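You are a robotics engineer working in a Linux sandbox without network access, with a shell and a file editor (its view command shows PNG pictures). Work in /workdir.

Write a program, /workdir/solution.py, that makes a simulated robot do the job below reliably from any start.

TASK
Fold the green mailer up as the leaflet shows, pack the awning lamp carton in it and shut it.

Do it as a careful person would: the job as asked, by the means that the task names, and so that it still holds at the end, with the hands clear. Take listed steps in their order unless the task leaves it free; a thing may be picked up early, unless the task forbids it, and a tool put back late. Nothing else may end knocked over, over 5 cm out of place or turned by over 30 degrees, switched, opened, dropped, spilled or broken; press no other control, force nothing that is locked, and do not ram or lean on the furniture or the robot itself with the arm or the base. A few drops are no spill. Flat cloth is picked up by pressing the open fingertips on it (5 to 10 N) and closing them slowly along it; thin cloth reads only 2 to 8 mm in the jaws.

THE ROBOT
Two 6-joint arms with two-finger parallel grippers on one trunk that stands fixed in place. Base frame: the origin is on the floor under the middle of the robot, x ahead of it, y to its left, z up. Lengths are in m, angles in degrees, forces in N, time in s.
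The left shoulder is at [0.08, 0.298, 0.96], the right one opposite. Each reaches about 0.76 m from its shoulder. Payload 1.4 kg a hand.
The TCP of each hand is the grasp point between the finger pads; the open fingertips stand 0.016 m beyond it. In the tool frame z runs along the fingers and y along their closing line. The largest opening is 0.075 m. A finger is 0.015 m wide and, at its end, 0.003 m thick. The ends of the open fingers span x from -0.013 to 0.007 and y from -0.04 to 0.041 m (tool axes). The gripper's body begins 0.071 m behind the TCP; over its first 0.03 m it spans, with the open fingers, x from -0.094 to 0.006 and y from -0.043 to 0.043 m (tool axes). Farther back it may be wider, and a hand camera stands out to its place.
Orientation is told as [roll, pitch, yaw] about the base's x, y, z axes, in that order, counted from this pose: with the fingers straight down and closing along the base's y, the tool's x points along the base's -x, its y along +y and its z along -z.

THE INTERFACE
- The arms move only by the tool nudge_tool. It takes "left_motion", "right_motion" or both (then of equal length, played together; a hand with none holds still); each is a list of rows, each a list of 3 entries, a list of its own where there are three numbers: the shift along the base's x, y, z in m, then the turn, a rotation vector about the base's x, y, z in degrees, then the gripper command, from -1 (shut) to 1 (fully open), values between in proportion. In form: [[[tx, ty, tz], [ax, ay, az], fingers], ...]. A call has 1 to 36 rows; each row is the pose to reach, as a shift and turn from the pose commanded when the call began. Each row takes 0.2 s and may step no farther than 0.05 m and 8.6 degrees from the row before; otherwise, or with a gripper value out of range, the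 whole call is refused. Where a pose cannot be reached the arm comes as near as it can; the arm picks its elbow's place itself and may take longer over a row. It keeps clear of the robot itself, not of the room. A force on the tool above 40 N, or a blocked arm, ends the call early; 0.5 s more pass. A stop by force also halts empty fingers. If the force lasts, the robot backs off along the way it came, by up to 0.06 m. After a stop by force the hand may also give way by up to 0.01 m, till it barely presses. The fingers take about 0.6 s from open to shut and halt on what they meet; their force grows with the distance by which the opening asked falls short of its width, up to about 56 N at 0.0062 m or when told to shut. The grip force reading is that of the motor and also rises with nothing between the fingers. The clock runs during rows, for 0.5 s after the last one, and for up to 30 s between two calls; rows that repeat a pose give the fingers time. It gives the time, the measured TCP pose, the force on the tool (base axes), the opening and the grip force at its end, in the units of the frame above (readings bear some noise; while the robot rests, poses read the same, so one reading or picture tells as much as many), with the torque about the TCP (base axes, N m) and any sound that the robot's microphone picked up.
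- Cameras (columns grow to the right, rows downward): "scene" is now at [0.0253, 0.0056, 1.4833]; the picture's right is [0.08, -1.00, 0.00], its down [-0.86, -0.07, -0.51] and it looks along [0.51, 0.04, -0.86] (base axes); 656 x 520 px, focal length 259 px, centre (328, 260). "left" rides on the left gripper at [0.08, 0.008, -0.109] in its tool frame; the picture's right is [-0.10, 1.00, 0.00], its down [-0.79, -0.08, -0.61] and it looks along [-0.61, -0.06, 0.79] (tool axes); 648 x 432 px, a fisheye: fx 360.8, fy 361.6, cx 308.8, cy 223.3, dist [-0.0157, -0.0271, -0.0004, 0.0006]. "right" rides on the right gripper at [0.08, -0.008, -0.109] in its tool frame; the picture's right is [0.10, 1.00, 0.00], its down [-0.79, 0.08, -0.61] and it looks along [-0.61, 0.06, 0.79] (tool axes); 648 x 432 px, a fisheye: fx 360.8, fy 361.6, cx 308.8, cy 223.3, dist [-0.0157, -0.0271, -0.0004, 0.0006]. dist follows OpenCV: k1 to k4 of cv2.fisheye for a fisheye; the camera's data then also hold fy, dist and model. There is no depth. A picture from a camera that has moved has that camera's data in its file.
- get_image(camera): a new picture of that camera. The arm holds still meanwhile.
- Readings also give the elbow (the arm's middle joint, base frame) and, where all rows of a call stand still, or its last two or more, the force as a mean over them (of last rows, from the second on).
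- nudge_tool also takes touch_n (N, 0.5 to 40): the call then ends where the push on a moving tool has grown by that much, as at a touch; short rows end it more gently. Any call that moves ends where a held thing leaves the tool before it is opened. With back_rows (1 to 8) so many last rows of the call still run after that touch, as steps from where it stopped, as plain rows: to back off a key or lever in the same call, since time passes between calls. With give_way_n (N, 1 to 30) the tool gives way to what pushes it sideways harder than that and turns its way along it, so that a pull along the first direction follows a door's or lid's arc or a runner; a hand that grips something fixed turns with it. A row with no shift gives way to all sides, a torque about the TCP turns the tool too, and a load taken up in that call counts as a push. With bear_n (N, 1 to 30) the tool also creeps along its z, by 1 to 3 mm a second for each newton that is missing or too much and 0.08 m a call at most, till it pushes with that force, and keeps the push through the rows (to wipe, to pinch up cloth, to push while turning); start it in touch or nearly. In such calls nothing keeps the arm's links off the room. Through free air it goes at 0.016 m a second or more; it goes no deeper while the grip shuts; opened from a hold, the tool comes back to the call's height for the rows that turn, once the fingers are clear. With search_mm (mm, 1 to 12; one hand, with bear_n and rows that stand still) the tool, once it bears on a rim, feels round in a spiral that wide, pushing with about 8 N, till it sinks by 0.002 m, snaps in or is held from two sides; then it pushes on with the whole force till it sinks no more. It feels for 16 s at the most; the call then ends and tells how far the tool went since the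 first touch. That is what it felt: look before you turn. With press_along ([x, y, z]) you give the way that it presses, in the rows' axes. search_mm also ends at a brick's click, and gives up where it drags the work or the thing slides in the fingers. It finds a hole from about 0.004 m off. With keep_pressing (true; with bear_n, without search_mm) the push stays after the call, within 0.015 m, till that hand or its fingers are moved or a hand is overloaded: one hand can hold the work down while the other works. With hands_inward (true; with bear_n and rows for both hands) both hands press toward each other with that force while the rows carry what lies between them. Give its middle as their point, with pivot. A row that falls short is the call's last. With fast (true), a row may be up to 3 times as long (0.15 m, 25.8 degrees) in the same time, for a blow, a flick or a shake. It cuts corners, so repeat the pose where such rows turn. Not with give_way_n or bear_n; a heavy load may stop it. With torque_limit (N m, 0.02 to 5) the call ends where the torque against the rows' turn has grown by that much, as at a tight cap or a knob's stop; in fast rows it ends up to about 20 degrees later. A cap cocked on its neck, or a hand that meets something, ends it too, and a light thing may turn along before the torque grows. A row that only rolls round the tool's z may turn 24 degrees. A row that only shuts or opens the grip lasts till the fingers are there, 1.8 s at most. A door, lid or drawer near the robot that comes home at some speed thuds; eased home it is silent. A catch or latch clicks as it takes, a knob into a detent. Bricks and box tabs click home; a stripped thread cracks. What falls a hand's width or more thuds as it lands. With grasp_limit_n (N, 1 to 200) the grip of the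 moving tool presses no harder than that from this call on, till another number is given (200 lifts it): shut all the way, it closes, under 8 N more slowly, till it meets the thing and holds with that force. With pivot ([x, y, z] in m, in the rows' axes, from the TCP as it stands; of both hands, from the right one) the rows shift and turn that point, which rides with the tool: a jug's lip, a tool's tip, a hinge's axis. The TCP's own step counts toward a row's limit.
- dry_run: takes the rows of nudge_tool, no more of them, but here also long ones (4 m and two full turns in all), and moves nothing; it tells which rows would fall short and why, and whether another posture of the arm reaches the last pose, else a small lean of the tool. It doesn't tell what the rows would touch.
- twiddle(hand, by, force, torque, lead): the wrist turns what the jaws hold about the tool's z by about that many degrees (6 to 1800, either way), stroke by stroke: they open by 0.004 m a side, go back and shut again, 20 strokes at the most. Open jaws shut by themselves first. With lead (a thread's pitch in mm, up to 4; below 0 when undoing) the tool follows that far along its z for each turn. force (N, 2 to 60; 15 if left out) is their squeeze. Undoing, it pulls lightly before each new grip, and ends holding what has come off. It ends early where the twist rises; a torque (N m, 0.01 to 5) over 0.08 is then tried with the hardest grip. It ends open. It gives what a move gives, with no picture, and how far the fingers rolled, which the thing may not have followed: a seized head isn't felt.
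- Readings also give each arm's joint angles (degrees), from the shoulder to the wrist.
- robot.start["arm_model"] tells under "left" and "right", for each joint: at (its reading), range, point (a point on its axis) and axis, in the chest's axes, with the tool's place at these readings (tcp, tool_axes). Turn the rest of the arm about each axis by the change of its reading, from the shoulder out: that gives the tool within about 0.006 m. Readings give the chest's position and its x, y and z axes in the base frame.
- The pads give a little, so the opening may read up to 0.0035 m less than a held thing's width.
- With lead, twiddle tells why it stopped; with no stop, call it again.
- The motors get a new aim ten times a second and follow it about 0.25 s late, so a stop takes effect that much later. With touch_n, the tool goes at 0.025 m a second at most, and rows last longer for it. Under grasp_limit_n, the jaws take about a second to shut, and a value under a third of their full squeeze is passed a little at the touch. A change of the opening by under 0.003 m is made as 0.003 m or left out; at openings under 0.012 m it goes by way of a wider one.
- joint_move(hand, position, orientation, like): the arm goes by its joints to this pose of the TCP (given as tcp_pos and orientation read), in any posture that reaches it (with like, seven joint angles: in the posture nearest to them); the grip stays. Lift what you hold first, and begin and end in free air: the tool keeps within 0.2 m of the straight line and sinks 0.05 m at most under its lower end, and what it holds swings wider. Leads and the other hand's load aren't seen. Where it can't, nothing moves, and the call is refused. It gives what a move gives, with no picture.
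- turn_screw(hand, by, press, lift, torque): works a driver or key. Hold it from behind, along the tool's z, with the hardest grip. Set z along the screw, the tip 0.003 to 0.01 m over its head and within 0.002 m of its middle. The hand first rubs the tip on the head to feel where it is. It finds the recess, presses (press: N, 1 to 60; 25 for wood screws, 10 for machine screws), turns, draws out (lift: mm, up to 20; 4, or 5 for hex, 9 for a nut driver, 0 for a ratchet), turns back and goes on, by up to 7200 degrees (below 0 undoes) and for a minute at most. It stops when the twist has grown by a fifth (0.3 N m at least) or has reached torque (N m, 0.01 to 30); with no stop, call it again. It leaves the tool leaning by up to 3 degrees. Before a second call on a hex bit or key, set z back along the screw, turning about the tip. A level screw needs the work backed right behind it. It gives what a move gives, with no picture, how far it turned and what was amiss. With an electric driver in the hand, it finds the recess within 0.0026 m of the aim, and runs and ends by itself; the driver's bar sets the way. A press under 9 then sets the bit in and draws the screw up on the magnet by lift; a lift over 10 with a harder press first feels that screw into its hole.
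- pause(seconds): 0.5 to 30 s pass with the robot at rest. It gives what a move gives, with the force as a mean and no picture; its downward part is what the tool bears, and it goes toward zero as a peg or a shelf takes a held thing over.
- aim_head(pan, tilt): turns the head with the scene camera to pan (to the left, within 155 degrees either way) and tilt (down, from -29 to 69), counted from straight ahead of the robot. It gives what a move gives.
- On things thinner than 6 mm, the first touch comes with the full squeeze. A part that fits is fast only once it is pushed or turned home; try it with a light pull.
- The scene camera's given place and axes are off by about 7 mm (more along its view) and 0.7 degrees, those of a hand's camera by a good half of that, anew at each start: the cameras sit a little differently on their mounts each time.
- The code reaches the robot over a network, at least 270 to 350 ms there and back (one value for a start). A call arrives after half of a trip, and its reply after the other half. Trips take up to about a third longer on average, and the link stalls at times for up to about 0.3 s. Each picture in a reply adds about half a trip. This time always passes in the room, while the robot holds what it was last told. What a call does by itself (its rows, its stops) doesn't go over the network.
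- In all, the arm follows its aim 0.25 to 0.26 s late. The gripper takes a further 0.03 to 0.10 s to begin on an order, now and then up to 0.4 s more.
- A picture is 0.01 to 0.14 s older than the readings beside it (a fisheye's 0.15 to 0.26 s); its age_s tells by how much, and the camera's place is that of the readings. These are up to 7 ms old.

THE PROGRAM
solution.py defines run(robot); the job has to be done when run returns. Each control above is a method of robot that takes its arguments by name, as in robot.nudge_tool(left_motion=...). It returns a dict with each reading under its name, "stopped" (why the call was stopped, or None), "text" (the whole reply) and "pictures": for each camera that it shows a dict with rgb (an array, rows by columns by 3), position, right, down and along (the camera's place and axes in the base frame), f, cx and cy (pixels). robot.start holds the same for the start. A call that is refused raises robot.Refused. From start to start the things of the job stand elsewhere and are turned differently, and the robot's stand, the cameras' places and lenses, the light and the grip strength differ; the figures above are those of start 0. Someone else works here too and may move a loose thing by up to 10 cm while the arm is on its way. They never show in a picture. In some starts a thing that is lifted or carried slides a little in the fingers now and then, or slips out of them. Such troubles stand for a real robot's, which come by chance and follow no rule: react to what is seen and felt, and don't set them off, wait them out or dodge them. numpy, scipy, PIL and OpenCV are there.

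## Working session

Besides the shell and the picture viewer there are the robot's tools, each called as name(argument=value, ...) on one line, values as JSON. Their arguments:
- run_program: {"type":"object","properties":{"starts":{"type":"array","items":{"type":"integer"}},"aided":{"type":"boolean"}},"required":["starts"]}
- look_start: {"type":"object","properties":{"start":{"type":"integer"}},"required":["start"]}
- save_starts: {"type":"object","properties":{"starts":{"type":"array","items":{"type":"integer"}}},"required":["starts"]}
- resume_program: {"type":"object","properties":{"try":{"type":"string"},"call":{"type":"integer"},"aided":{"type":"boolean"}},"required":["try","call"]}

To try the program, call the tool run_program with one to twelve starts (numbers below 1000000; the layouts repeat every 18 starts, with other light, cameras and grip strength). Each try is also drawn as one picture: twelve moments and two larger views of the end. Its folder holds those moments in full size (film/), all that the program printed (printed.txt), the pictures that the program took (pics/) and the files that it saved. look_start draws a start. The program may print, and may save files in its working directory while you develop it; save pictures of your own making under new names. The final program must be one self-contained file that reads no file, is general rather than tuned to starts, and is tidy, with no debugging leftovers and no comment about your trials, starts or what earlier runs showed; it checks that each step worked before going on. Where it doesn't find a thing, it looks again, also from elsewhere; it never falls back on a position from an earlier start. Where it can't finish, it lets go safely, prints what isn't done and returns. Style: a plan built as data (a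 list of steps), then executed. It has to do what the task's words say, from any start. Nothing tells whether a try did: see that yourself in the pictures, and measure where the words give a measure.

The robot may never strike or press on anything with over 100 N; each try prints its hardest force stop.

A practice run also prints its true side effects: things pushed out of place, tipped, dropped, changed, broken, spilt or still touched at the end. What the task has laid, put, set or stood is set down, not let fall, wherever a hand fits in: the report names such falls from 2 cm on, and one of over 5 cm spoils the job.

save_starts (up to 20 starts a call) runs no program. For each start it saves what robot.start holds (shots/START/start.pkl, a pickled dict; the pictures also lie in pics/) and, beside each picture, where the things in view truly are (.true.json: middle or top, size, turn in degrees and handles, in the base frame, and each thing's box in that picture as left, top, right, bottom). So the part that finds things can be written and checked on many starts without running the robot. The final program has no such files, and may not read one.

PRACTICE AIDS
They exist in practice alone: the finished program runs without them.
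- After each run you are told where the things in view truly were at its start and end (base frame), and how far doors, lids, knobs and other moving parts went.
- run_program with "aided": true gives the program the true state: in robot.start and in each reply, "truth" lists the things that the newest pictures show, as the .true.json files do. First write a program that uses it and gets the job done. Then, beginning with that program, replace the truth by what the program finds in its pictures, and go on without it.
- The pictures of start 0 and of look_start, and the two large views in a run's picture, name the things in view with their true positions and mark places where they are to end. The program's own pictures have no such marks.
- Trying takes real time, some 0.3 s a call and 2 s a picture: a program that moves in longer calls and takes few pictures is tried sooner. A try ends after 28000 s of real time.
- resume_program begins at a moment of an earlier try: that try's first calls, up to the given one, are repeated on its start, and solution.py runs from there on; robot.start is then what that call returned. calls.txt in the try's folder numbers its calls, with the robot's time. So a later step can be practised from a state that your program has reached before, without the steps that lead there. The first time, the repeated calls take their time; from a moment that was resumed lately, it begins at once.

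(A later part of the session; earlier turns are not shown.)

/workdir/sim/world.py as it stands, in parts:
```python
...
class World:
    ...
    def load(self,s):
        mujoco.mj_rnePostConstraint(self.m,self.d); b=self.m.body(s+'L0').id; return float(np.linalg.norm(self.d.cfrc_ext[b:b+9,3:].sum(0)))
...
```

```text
truly, at the start (base frame, m): green mailer middle [0.292, 0.256, 0.741], turned -86.0 degrees; awning lamp carton middle [0.645, -0.24, 0.756], turned -47.0 degrees; green mailer inside top [0.296, 0.256, 0.743], turned -86.0 degrees; green mailer right inner wall middle [0.305, 0.047, 0.741], turned to 0.0 degrees (shut 90.0, open 0.0); green mailer right wall top middle [0.303, 0.082, 0.741], turned to 0.0 degrees (shut 90.0, open 0.0); green mailer right outer wall middle [0.301, 0.116, 0.741], turned to 0.0 degrees (shut 90.0, open 0.0); green mailer right front ear middle [0.204, 0.115, 0.741], turned to -0.0 degrees (shut 90.0, open 0.0); green mailer left outer wall middle [0.282, 0.396, 0.741], turned to 0.0 degrees (shut 90.0, open 0.0); green mailer left back ear middle [0.379, 0.397, 0.741], turned to 0.0 degrees (shut 90.0, open 0.0); green mailer right back ear middle [0.397, 0.128, 0.741], turned to 0.0 degrees (shut 90.0, open 0.0); green mailer left wall top middle [0.28, 0.431, 0.741], turned to 0.0 degrees (shut 90.0, open 0.0); green mailer back wall middle [0.39, 0.263, 0.741], turned to -0.0 degrees (shut 90.0, open 0.0); drill bit middle [0.415, -0.16, 0.743], turned -7.0 degrees; green mailer left inner wall middle [0.278, 0.465, 0.741], turned to 0.0 degrees (shut 90.0, open 0.0); green mailer left front ear middle [0.186, 0.384, 0.741], turned to -0.0 degrees (shut 90.0, open 0.0); green mailer front wall middle [0.194, 0.25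, 0.741], turned to 0.0 degrees (shut 90.0, open 0.0)
truly, at the end (base frame, m): green mailer left wall top middle [0.399, 0.245, 0.804], turned to 93.4 degrees (shut 90.0, open 0.0); green mailer left outer wall middle [0.4, 0.248, 0.773], turned to 89.6 degrees (shut 90.0, open 0.0); green mailer left inner wall middle [0.397, 0.242, 0.773], turned to 85.9 degrees (shut 90.0, open 0.0); green mailer left lid wing middle [0.394, 0.232, 0.779], turned to 103.0 degrees (shut 90.0, open 0.0); green mailer front wall middle [0.298, 0.172, 0.773], turned to 89.4 degrees (shut 90.0, open 0.0); green mailer tuck flap middle [0.301, 0.171, 0.772], turned to 88.0 degrees (shut 90.0, open 0.0); green mailer lid middle [0.361, 0.147, 0.802], turned to 91.5 degrees (shut 90.0, open 0.0)
truly, parts that move: green mailer right inner wall turns from 90 (shut) to 0 (open) degrees: 0 at the start, 0 to 108.3 on the way, 92.3 at the end; green mailer right wall top turns from 90 (shut) to 0 (open) degrees: 0 at the start, -0.2 to 99 on the way, 87 at the end; green mailer right outer wall turns from 90 (shut) to 0 (open) degrees: 0 at the start, 0 to 93.9 on the way, 89.6 at the end; green mailer right front ear turns from 90 (shut) to 0 (open) degrees: -0 at the start, -44.9 to 172 on the way, 89.6 at the end; green mailer left outer wall turns from 90 (shut) to 0 (open) degrees: 0 at the start, 0 to 94.6 on the way, 89.6 at the end; green mailer left back ear turns from 90 (shut) to 0 (open) degrees: 0 at the start, 0 to 170.4 on the way, 89.6 at the end; green mailer right back ear turns from 90 (shut) to 0 (open) degrees: 0 at the start, 0 to 172 on the way, 89.6 at the end; green mailer left wall top turns from 90 (shut) to 0 (open) degrees: 0 at the start, -0.2 to 98.6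 on the way, 93.4 at the end
The mailer is folded, packed and shut.

start 244: the program ran to its end; ended at 1048 s after 460 calls; force stops 1, the hardest at 40 N; side effects: none; picture: runs/051_start244/film.png
truly, at the start (base frame, m): green mailer middle [0.277, 0.268, 0.741], turned -63.0 degrees; awning lamp carton middle [0.519, 0.036, 0.756], turned 37.0 degrees; green mailer inside top [0.281, 0.27, 0.743], turned -63.0 degrees; green mailer back wall middle [0.365, 0.313, 0.741], turned to -0.0 degrees (shut 90.0, open 0.0); green mailer left back ear middle [0.301, 0.432, 0.741], turned to 0.0 degrees (shut 90.0, open 0.0); green mailer left outer wall middle [0.213, 0.392, 0.741], turned to 0.0 degrees (shut 90.0, open 0.0); green mailer left wall top middle [0.197, 0.423, 0.741], turned to 0.0 degrees (shut 90.0, open 0.0); green mailer front wall middle [0.191, 0.223, 0.741], turned to 0.0 degrees (shut 90.0, open 0.0); green mailer lid middle [0.45, 0.357, 0.741], turned to -0.0 degrees (shut 90.0, open 0.0); green mailer left front ear middle [0.13, 0.343, 0.741], turned to -0.0 degrees (shut 90.0, open 0.0); green mailer left lid wing middle [0.396, 0.465, 0.741], turned to 0.0 degrees (shut 90.0, open 0.0); green mailer left inner wall middle [0.181, 0.454, 0.741], turned to 0.0 degrees (shut 90.0, open 0.0); green mailer right back ear middle [0.425, 0.193, 0.741], turned to 0.0 degrees (shut 90.0, open 0.0); green mailer right outer wall middle [0.342, 0.143, 0.741], turned to 0.0 degrees (shut 90.0, open 0.0); green mailer right lid wing middle [0.507, 0.251, 0.741], turned to 0.0 degrees (shut 90.0, open 0.0); green mailer right wall top middle [0.358, 0.113, 0.741], turned to 0.0 degrees (shut 90.0, open 0.0)
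truly, at the end (base frame, m): green mailer left wall top middle [0.393, 0.253, 0.804], turned to 92.8 degrees (shut 90.0, open 0.0); green mailer left outer wall middle [0.394, 0.256, 0.773], turned to 89.6 degrees (shut 90.0, open 0.0); green mailer left inner wall middle [0.391, 0.25, 0.773], turned to 86.6 degrees (shut 90.0, open 0.0); green mailer left lid wing middle [0.388, 0.241, 0.779], turned to 103.0 degrees (shut 90.0, open 0.0); green mailer front wall middle [0.29, 0.182, 0.773], turned to 89.4 degrees (shut 90.0, open 0.0); green mailer tuck flap middle [0.293, 0.181, 0.772], turned to 88.1 degrees (shut 90.0, open 0.0); green mailer lid middle [0.353, 0.156, 0.802], turned to 91.5 degrees (shut 90.0, open 0.0)
truly, parts that move: green mailer back wall turns from 90 (shut) to 0 (open) degrees: -0 at the start, -0.5 to 91.2 on the way, 90.6 at the end; green mailer left back ear turns from 90 (shut) to 0 (open) degrees: 0 at the start, 0 to 170.2 on the way, 89.6 at the end; green mailer left outer wall turns from 90 (shut) to 0 (open) degrees: 0 at the start, -0.1 to 95.5 on the way, 89.6 at the end; green mailer left wall top turns from 90 (shut) to 0 (open) degrees: 0 at the start, -0.3 to 98.2 on the way, 92.8 at the end; green mailer front wall turns from 90 (shut) to 0 (open) degrees: 0 at the start, 0 to 158.1 on the way, 89.4 at the end; green mailer lid turns from 90 (shut) to 0 (open) degrees: -0 at the start, -20.8 to 91.5 on the way, 91.5 at the end; green mailer left front ear turns from 90 (shut) to 0 (open) degrees: -0 at the start, -68.9 to 172 on the way, 89.6 at the end; green mailer left lid wing turns from 90 (shut) to 0 (open) degrees: 0 at the start, 0 to 172 on the way, 103 at the end
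raise_back: the left hand was stopped
The mailer is folded, packed and shut.

start 245: the program ran to its end; ended at 1001 s after 440 calls; force stops 0; side effects: none; picture: runs/051_start245/film.png
truly, at the start (base frame, m): green mailer middle [0.288, 0.057, 0.741], turned -103.0 degrees; awning lamp carton middle [0.482, -0.116, 0.759], turned -83.0 degrees; green mailer inside top [0.291, 0.056, 0.743], turned -103.0 degrees; green mailer left outer wall middle [0.319, 0.194, 0.742], turned to -0.0 degrees (shut 90.0, open 0.0); green mailer back wall middle [0.383, 0.035, 0.741], turned to -0.0 degrees (shut 90.0, open 0.0); green mailer left back ear middle [0.412, 0.167, 0.741], turned to 0.0 degrees (shut 90.0, open 0.0); green mailer left wall top middle [0.327, 0.228, 0.742], turned to -0.0 degrees (shut 90.0, open 0.0); green mailer front wall middle [0.192, 0.08, 0.742], turned to 0.0 degrees (shut 90.0, open 0.0); green mailer left front ear middle [0.224, 0.211, 0.742], turned to -0.0 degrees (shut 90.0, open 0.0); green mailer left inner wall middle [0.335, 0.261, 0.742], turned to -0.0 degrees (shut 90.0, open 0.0); green mailer lid middle [0.477, 0.013, 0.741], turned to -0.0 degrees (shut 90.0, open 0.0); green mailer right outer wall middle [0.256, -0.079, 0.741], turned to 0.0 degrees (shut 90.0, open 0.0); green mailer left lid wing middle [0.506, 0.131, 0.741], turned to 0.0 degrees (shut 90.0, open 0.0); green mailer right back ear middle [0.351, -0.096, 0.741], turned to 0.0 degrees (shut 90.0, open 0.0); green mailer right front ear middle [0.163, -0.052, 0.741], turned to 0.0 degrees (shut 90.0, open 0.0); green mailer right wall top middle [0.248, -0.113, 0.741], turned to -0.0 degrees (shut 90.0, open 0.0)
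truly, at the end (base frame, m): green mailer left wall top middle [0.379, 0.248, 0.805], turned to 87.0 degrees (shut 90.0, open 0.0); green mailer left outer wall middle [0.381, 0.251, 0.773], turned to 89.6 degrees (shut 90.0, open 0.0); green mailer left inner wall middle [0.378, 0.244, 0.774], turned to 92.4 degrees (shut 90.0, open 0.0); green mailer left lid wing middle [0.374, 0.235, 0.779], turned to 103.1 degrees (shut 90.0, open 0.0); green mailer front wall middle [0.276, 0.177, 0.773], turned to 89.4 degrees (shut 90.0, open 0.0); green mailer tuck flap middle [0.279, 0.176, 0.772], turned to 88.1 degrees (shut 90.0, open 0.0); drill bit middle [0.415, -0.21, 0.743], turned -7.0 degrees; green mailer lid middle [0.339, 0.151, 0.802], turned to 91.5 degrees (shut 90.0, open 0.0)
truly, parts that move: green mailer left outer wall turns from 90 (shut) to 0 (open) degrees: -0 at the start, -0 to 96.7 on the way, 89.6 at the end; green mailer back wall turns from 90 (shut) to 0 (open) degrees: -0 at the start, -0.5 to 91.2 on the way, 90.6 at the end; green mailer left back ear turns from 90 (shut) to 0 (open) degrees: 0 at the start, 0 to 170.4 on the way, 89.6 at the end; green mailer left wall top turns from 90 (shut) to 0 (open) degrees: -0 at the start, -0.3 to 98.2 on the way, 87 at the end; green mailer front wall turns from 90 (shut) to 0 (open) degrees: 0 at the start, 0 to 158.2 on the way, 89.4 at the end; green mailer left front ear turns from 90 (shut) to 0 (open) degrees: -0 at the start, -69.2 to 172 on the way, 89.6 at the end; green mailer left inner wall turns from 90 (shut) to 0 (open) degrees: -0 at the start, -0 to 108.5 on the way, 92.4 at the end; green mailer lid turns from 90 (shut) to 0 (open) degrees: -0 at the start, -20.3 to 91.5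 on the way, 91.5 at the end
The mailer is folded, packed and shut.
```

```bash
cd /workdir; md5sum solution.py; ls runs/051_start234 runs/051_start234/film; for n in 234 236 241; do ls runs/051_start$n/pics | tail -22 | tr '\n' ' '; echo; done; sed -n '/^def pack/,$p' src/carton.py
```

```text
f8735cfcf3ab2f7ab086335c7bee438b  solution.py
runs/051_start234:
calls.txt
film
film.png
pics
printed.txt
solution.py

runs/051_start234/film:
00_0s.png
01_95s.png
02_307s.png
03_436s.png
04_549s.png
05_636s.png
06_717s.png
07_801s.png
08_856s.png
09_907s.png
10_986s.png
11_1008s.png
428_scene.json 428_scene.png 429_right.json 429_right.png 432_scene.json 432_scene.png 433_left.json 433_left.png 437_scene.json 437_scene.png 438_right.json 438_right.png 451_scene.json 451_scene.png 452_left.json 452_left.png 453_right.json 453_right.png 454_scene.json 454_scene.png 455_left.json 455_left.png 
469_scene.json 469_scene.png 470_right.json 470_right.png 474_scene.json 474_scene.png 475_left.json 475_left.png 479_scene.json 479_scene.png 480_right.json 480_right.png 493_scene.json 493_scene.png 494_left.json 494_left.png 495_right.json 495_right.png 496_scene.json 496_scene.png 497_left.json 497_left.png 
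476_scene.json 476_scene.png 477_right.json 477_right.png 481_scene.json 481_scene.png 482_left.json 482_left.png 486_scene.json 486_scene.png 487_right.json 487_right.png 500_scene.json 500_scene.png 501_left.json 501_left.png 502_right.json 502_right.png 503_scene.json 503_scene.png 504_left.json 504_left.png 
def pack(job, arm):
    """Lays the carton in the box, if the hand can take it there from where it lies; else it is brought to a better place."""
    if not in_box(job):
        places = [pose(rz(-MIRROR[arm.side] * np.radians(turned)), (0, v, CARD)) @ CARTON_LYING
                  for turned, v in ((0, -0.004), (0, -0.012), (9, -0.009), (17, -0.005))]
        free, *move = carton_move(job, arm, [job.box @ T for T in places], need=0.008)
        trace('packing', round(free, 3))
        if free < 0.001 - 0.007 * job.attempt or job.attempt == 2:
            return set_aside(job, arm)
        move_carton(job, arm, *move)
    for make_way in (stand_by, park):
        make_way(job, arm)
        view = job.view()
        found, share = search(view, job.table.evidence(view, CARTON), CARTON, CARTON_FACES, job.carton, 90)
        trace('packed', round(share, 2), (1e3 * (inverse(job.box) @ found)[:2, 3]).round())
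        if share > 0.45:
            job.put(CARTON_AT, found)
            job.belief.carton_on_table = not in_box(job)
            return
```

View /workdir/runs/051_start236/film.png

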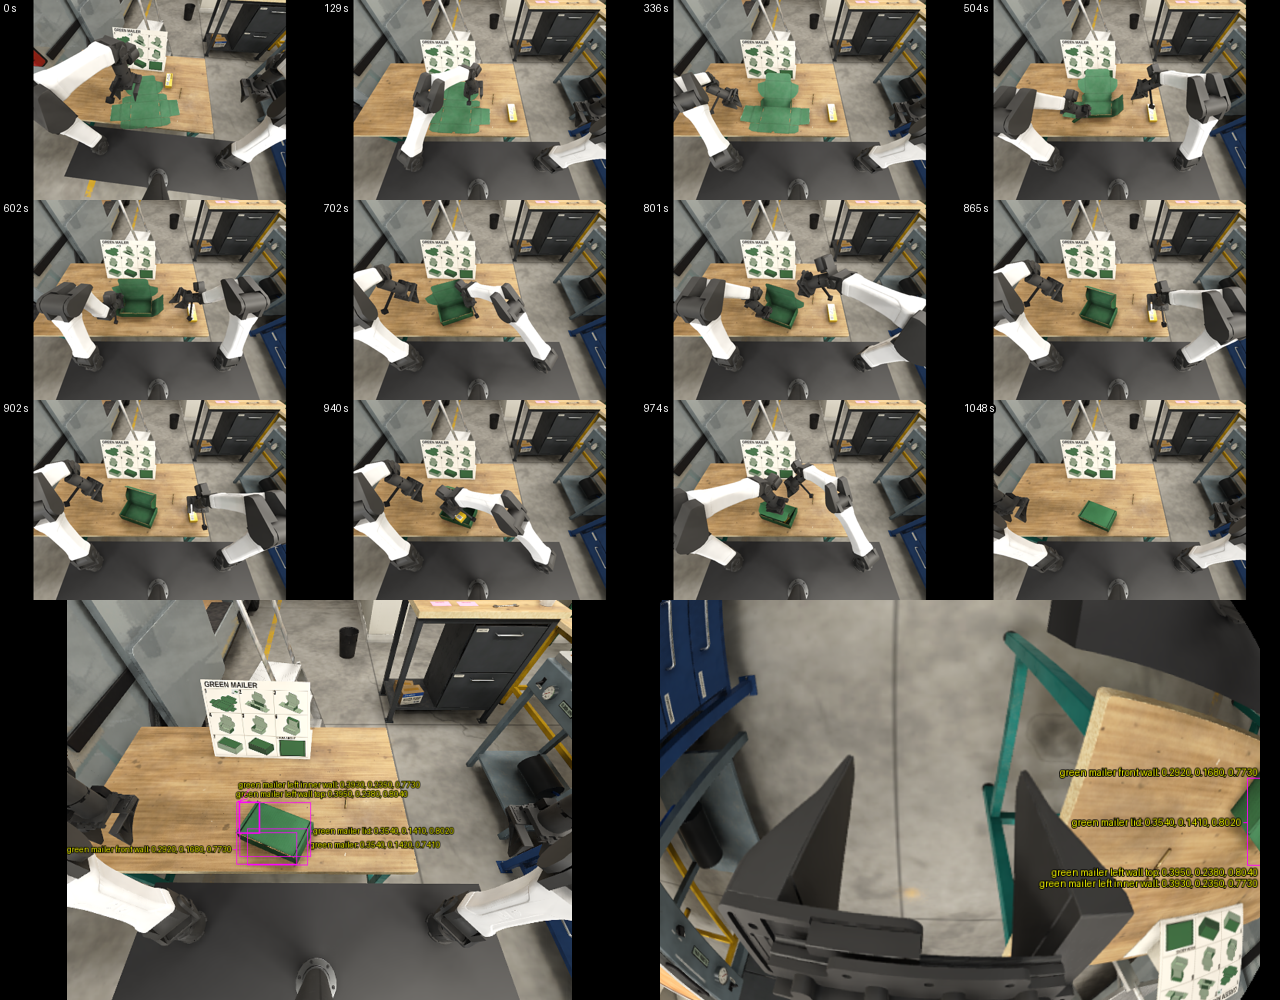

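```bash
cd /workdir; cat > /tmp/w/t_fin.py <<'E'
import glob,json,cv2,numpy as np
def px(f,p):
    c=json.load(open(f[:-4]+'.json')); d=np.array(p)-c['position']; z=d@c['along']
    return int(c['cx']+c['f']*(d@c['right'])/z),int(c['cy']+c['f']*(d@c['down'])/z)
tiles=[]
for n in (234,236,237,238,239,240,241,243,244,245):
    F=sorted(glob.glob(f'runs/051_start{n}/pics/*_scene.png'))[-9:]
    def crop(f,g=None):
        x,y=px(f,(0.36,0.14,0.77)); return cv2.imread(g or f)[y-55:y+45,x-62:x+62]
    def yellow(f):
        c=crop(f)[30:85,30:95].astype(int); return ((c[...,2]>170)&(c[...,1]>150)&(c[...,1]-c[...,0]>70)&(c[...,2]-c[...,1]<45)).sum()
    a=crop(max(F,key=yellow)); b=crop(F[-1],sorted(glob.glob(f'runs/051_start{n}/film/*.png'))[-1])
    t=cv2.resize(np.vstack([a,b]),None,fx=2.2,fy=2.2,interpolation=cv2.INTER_CUBIC); cv2.putText(t,str(n),(4,20),0,0.7,(0,0,255),2); tiles.append(t)
cv2.imwrite('out/fin.png',np.vstack([np.hstack(tiles[:5]),np.hstack(tiles[5:])]))
E
python3 /tmp/w/t_fin.py; for n in 235 242; do ls runs/051_start$n/film | tr '\n' ' '; echo; done
```

```text
00_0s.png 01_63s.png 02_164s.png 03_300s.png 04_350s.png 05_466s.png 06_510s.png 07_536s.png 08_556s.png 09_586s.png 10_611s.png 11_640s.png 
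00_0s.png 01_101s.png 02_312s.png 03_458s.png 04_561s.png 05_712s.png 06_765s.png 07_916s.png 08_941s.png 09_975s.png 10_1089s.png 11_1116s.png 
```

View /workdir/out/fin.png

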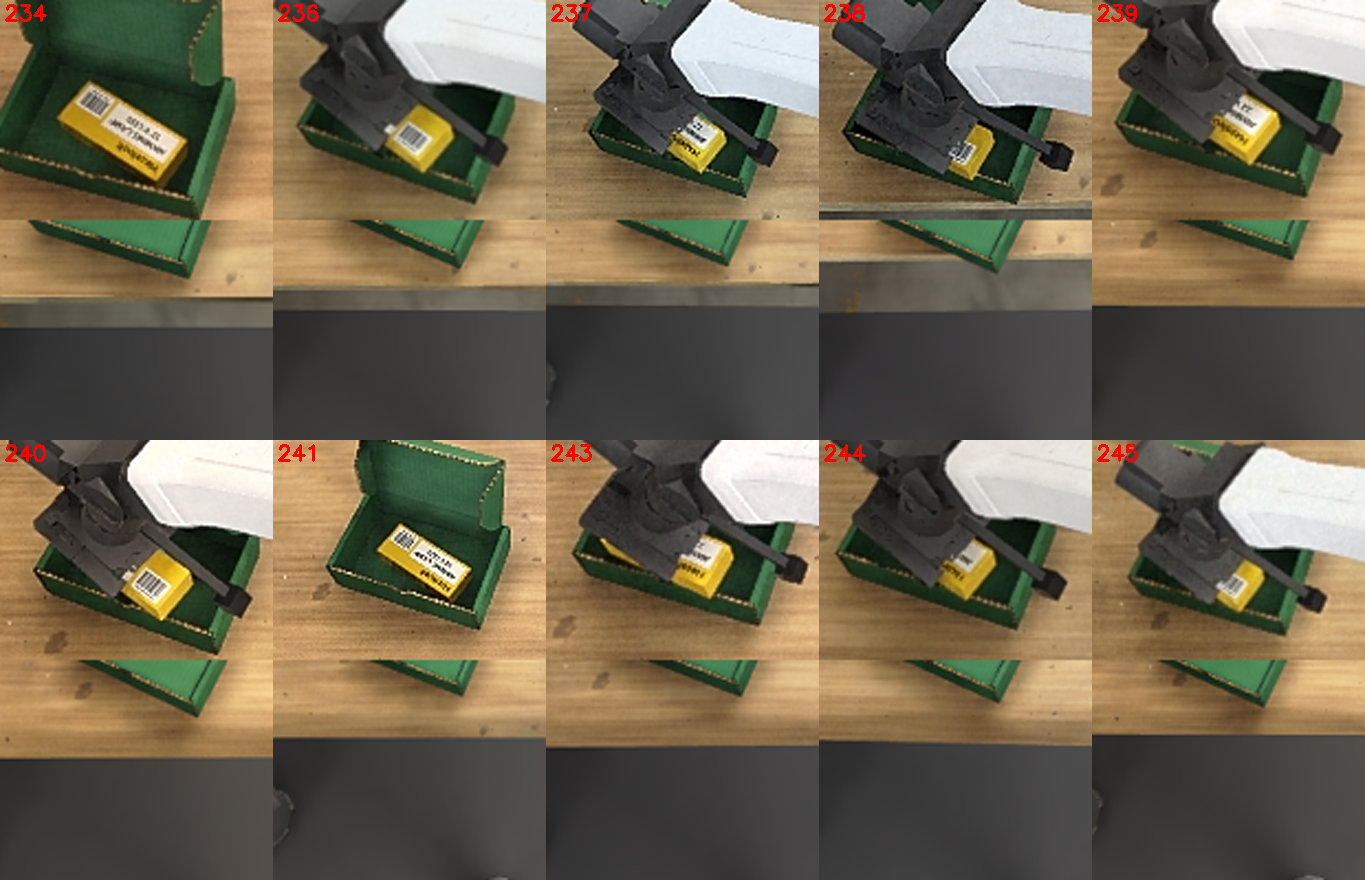

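View /workdir/runs/051_start242/film.png

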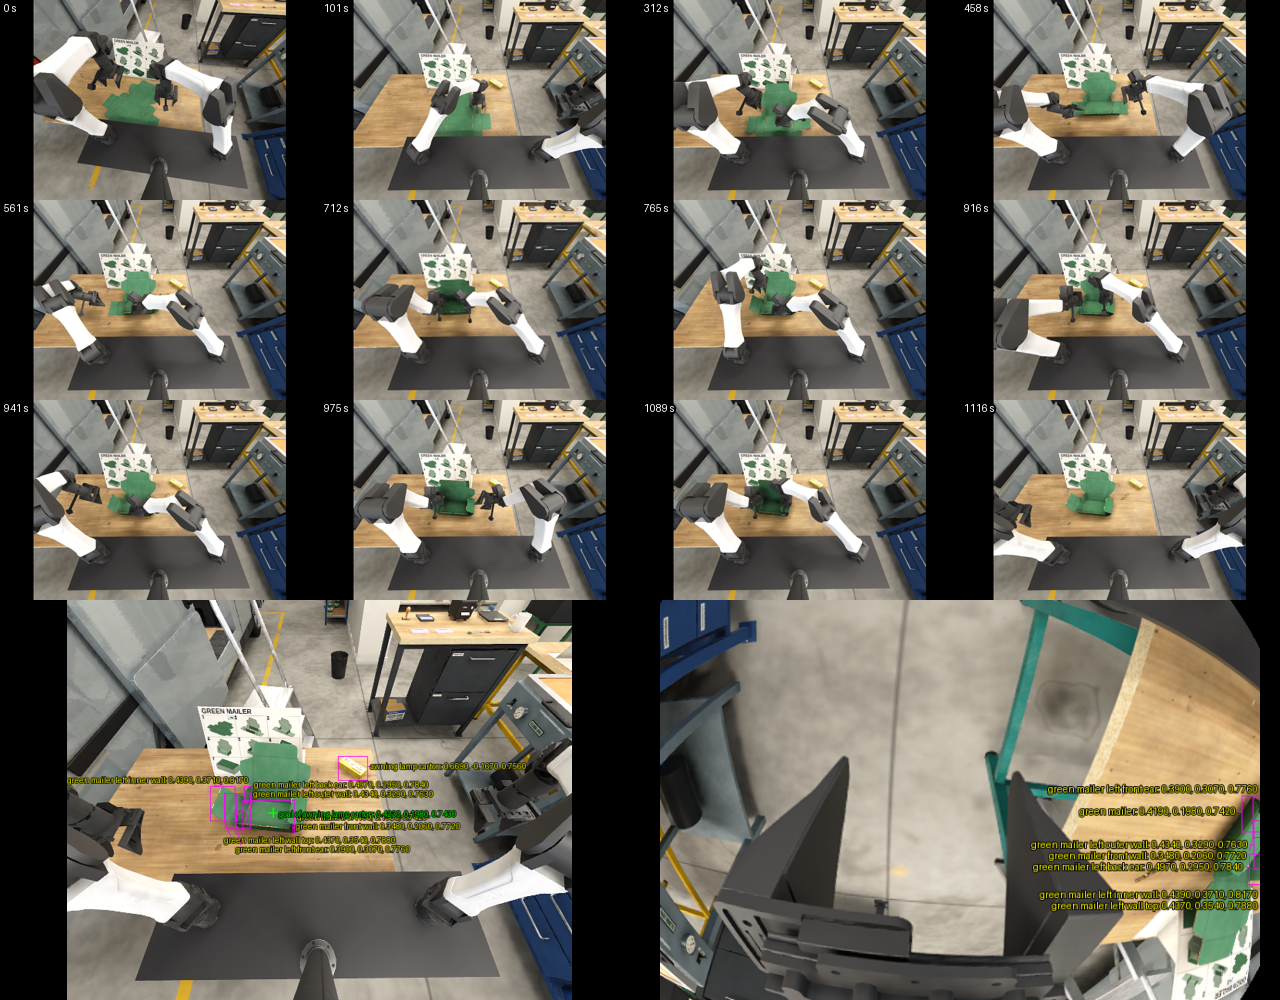

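View /workdir/runs/051_start235/film.png

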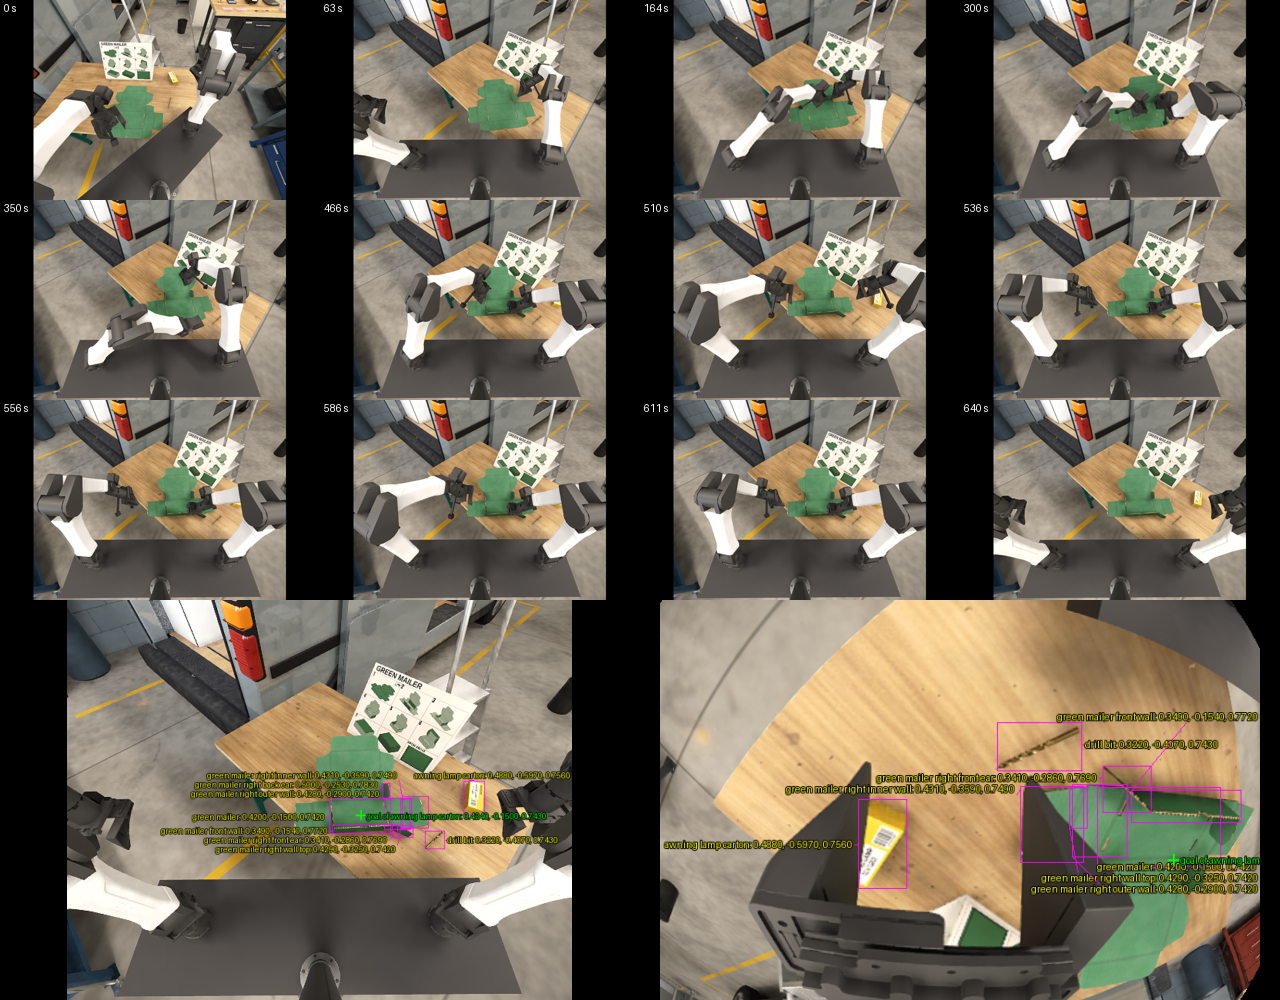

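```bash
cd /workdir; python3 - <<'E'
import glob,cv2,numpy as np
T=[]
for n in (234,236,237,238,239,240,241,243,244,245):
    im=cv2.imread(sorted(glob.glob(f'runs/051_start{n}/film/*.png'))[-1]); h,w=im.shape[:2]
    t=cv2.resize(im[int(.2*h):int(.75*h),int(.05*w):int(.85*w)],(480,262),interpolation=cv2.INTER_CUBIC); cv2.putText(t,str(n),(4,22),0,0.8,(0,0,255),2); T.append(t)
T+=[np.zeros_like(T[0])]*2
cv2.imwrite('out/fin2.png',np.vstack([np.hstack(T[i:i+3]) for i in range(0,12,3)]))
E
cmp solution.py runs/051_start245/solution.py && echo same file as tried; grep -n -i "slip\|empty\|stopped" runs/051_start{236,241}/calls.txt | head -5 | cut -c1-200
```

```text
same file as tried
```

View /workdir/out/fin2.png

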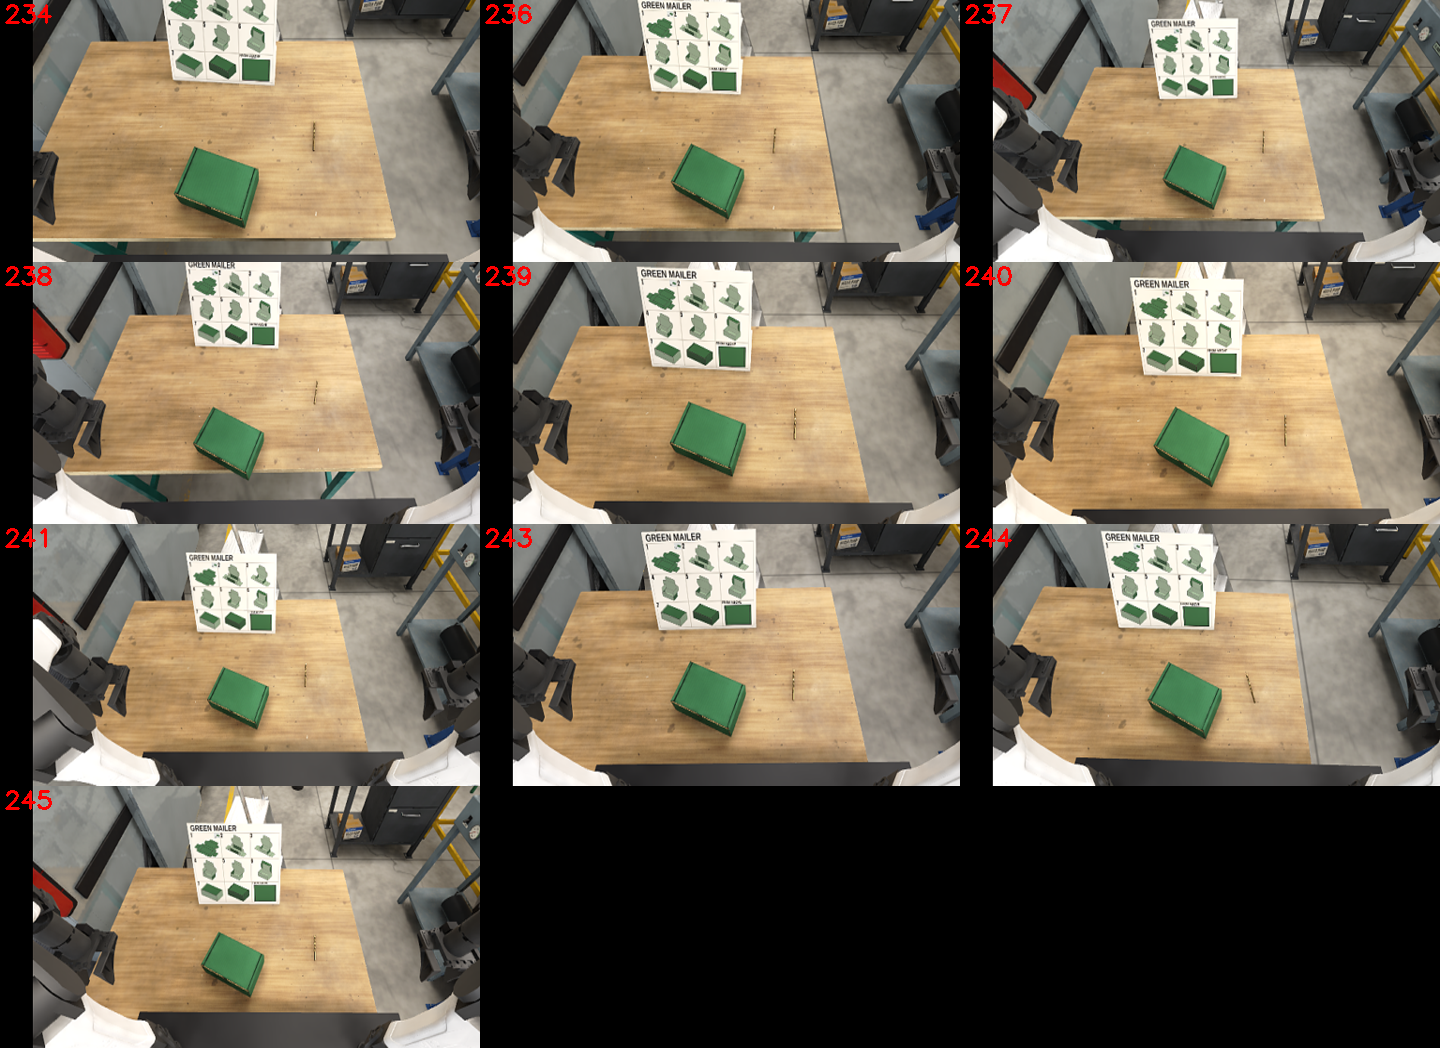

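```bash
cd /workdir; python3 - <<'E'
import glob,json,cv2,numpy as np
F=sorted(glob.glob('runs/051_start244/pics/*_scene.png')); T=[]
X,Y=np.meshgrid(np.linspace(0.58,0.30,280),np.linspace(0.02,-0.24,260),indexing='ij'); P=np.dstack([X,Y,np.full(X.shape,0.743)])
for f in (F[1],F[2],F[len(F)//2],F[-2],F[-1]):
    c=json.load(open(f[:-4]+'.json')); d=P-c['position']; z=d@c['along']
    t=cv2.remap(cv2.imread(f),np.float32(c['cx']+c['f']*(d@c['right'])/z),np.float32(c['cy']+c['f']*(d@c['down'])/z),cv2.INTER_CUBIC); cv2.putText(t,f[-13:-10],(4,20),0,0.7,(0,0,255),2); T.append(t)
cv2.imwrite('out/bit.png',np.hstack(T))
E
```

```text
(no output)
```

View /workdir/out/bit.png

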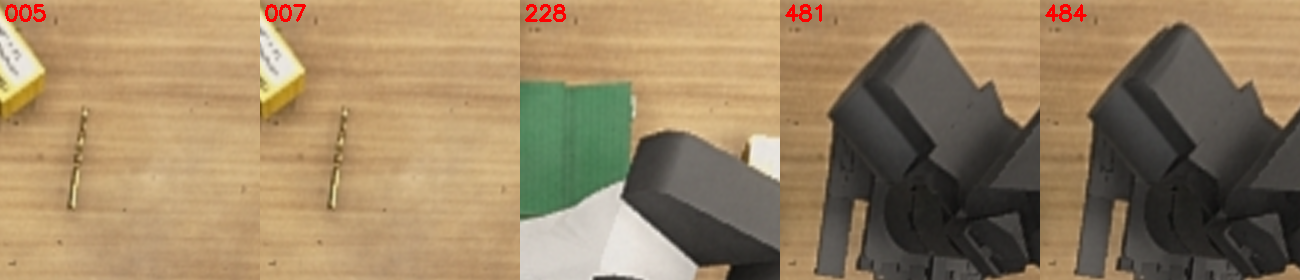

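```bash
cd /workdir; python3 - <<'E'
import glob,cv2,numpy as np
F=sorted(glob.glob('runs/051_start244/film/*.png')); T=[]
for f in F[1:]:
    im=cv2.imread(f); h,w=im.shape[:2]; t=cv2.resize(im[int(.43*h):int(.65*h),int(.38*w):int(.58*w)],(230,200),interpolation=cv2.INTER_CUBIC); cv2.putText(t,f.split('_')[-1][:-4],(4,20),0,0.7,(0,0,255),2); T.append(t)
T.append(np.zeros_like(T[0])); cv2.imwrite('out/bit.png',np.vstack([np.hstack(T[:6]),np.hstack(T[6:])]))
E
```

```text
(no output)
```

View /workdir/out/bit.png

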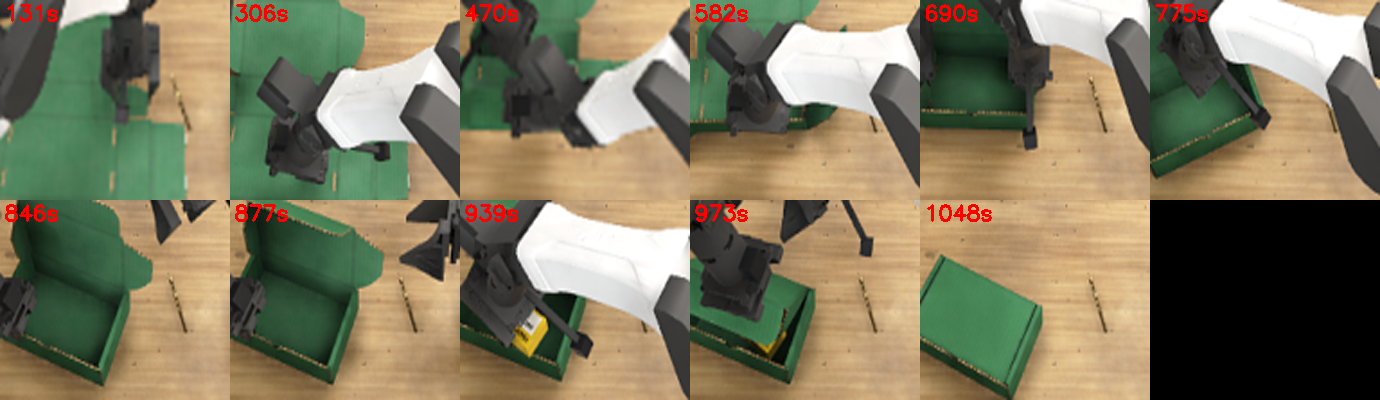

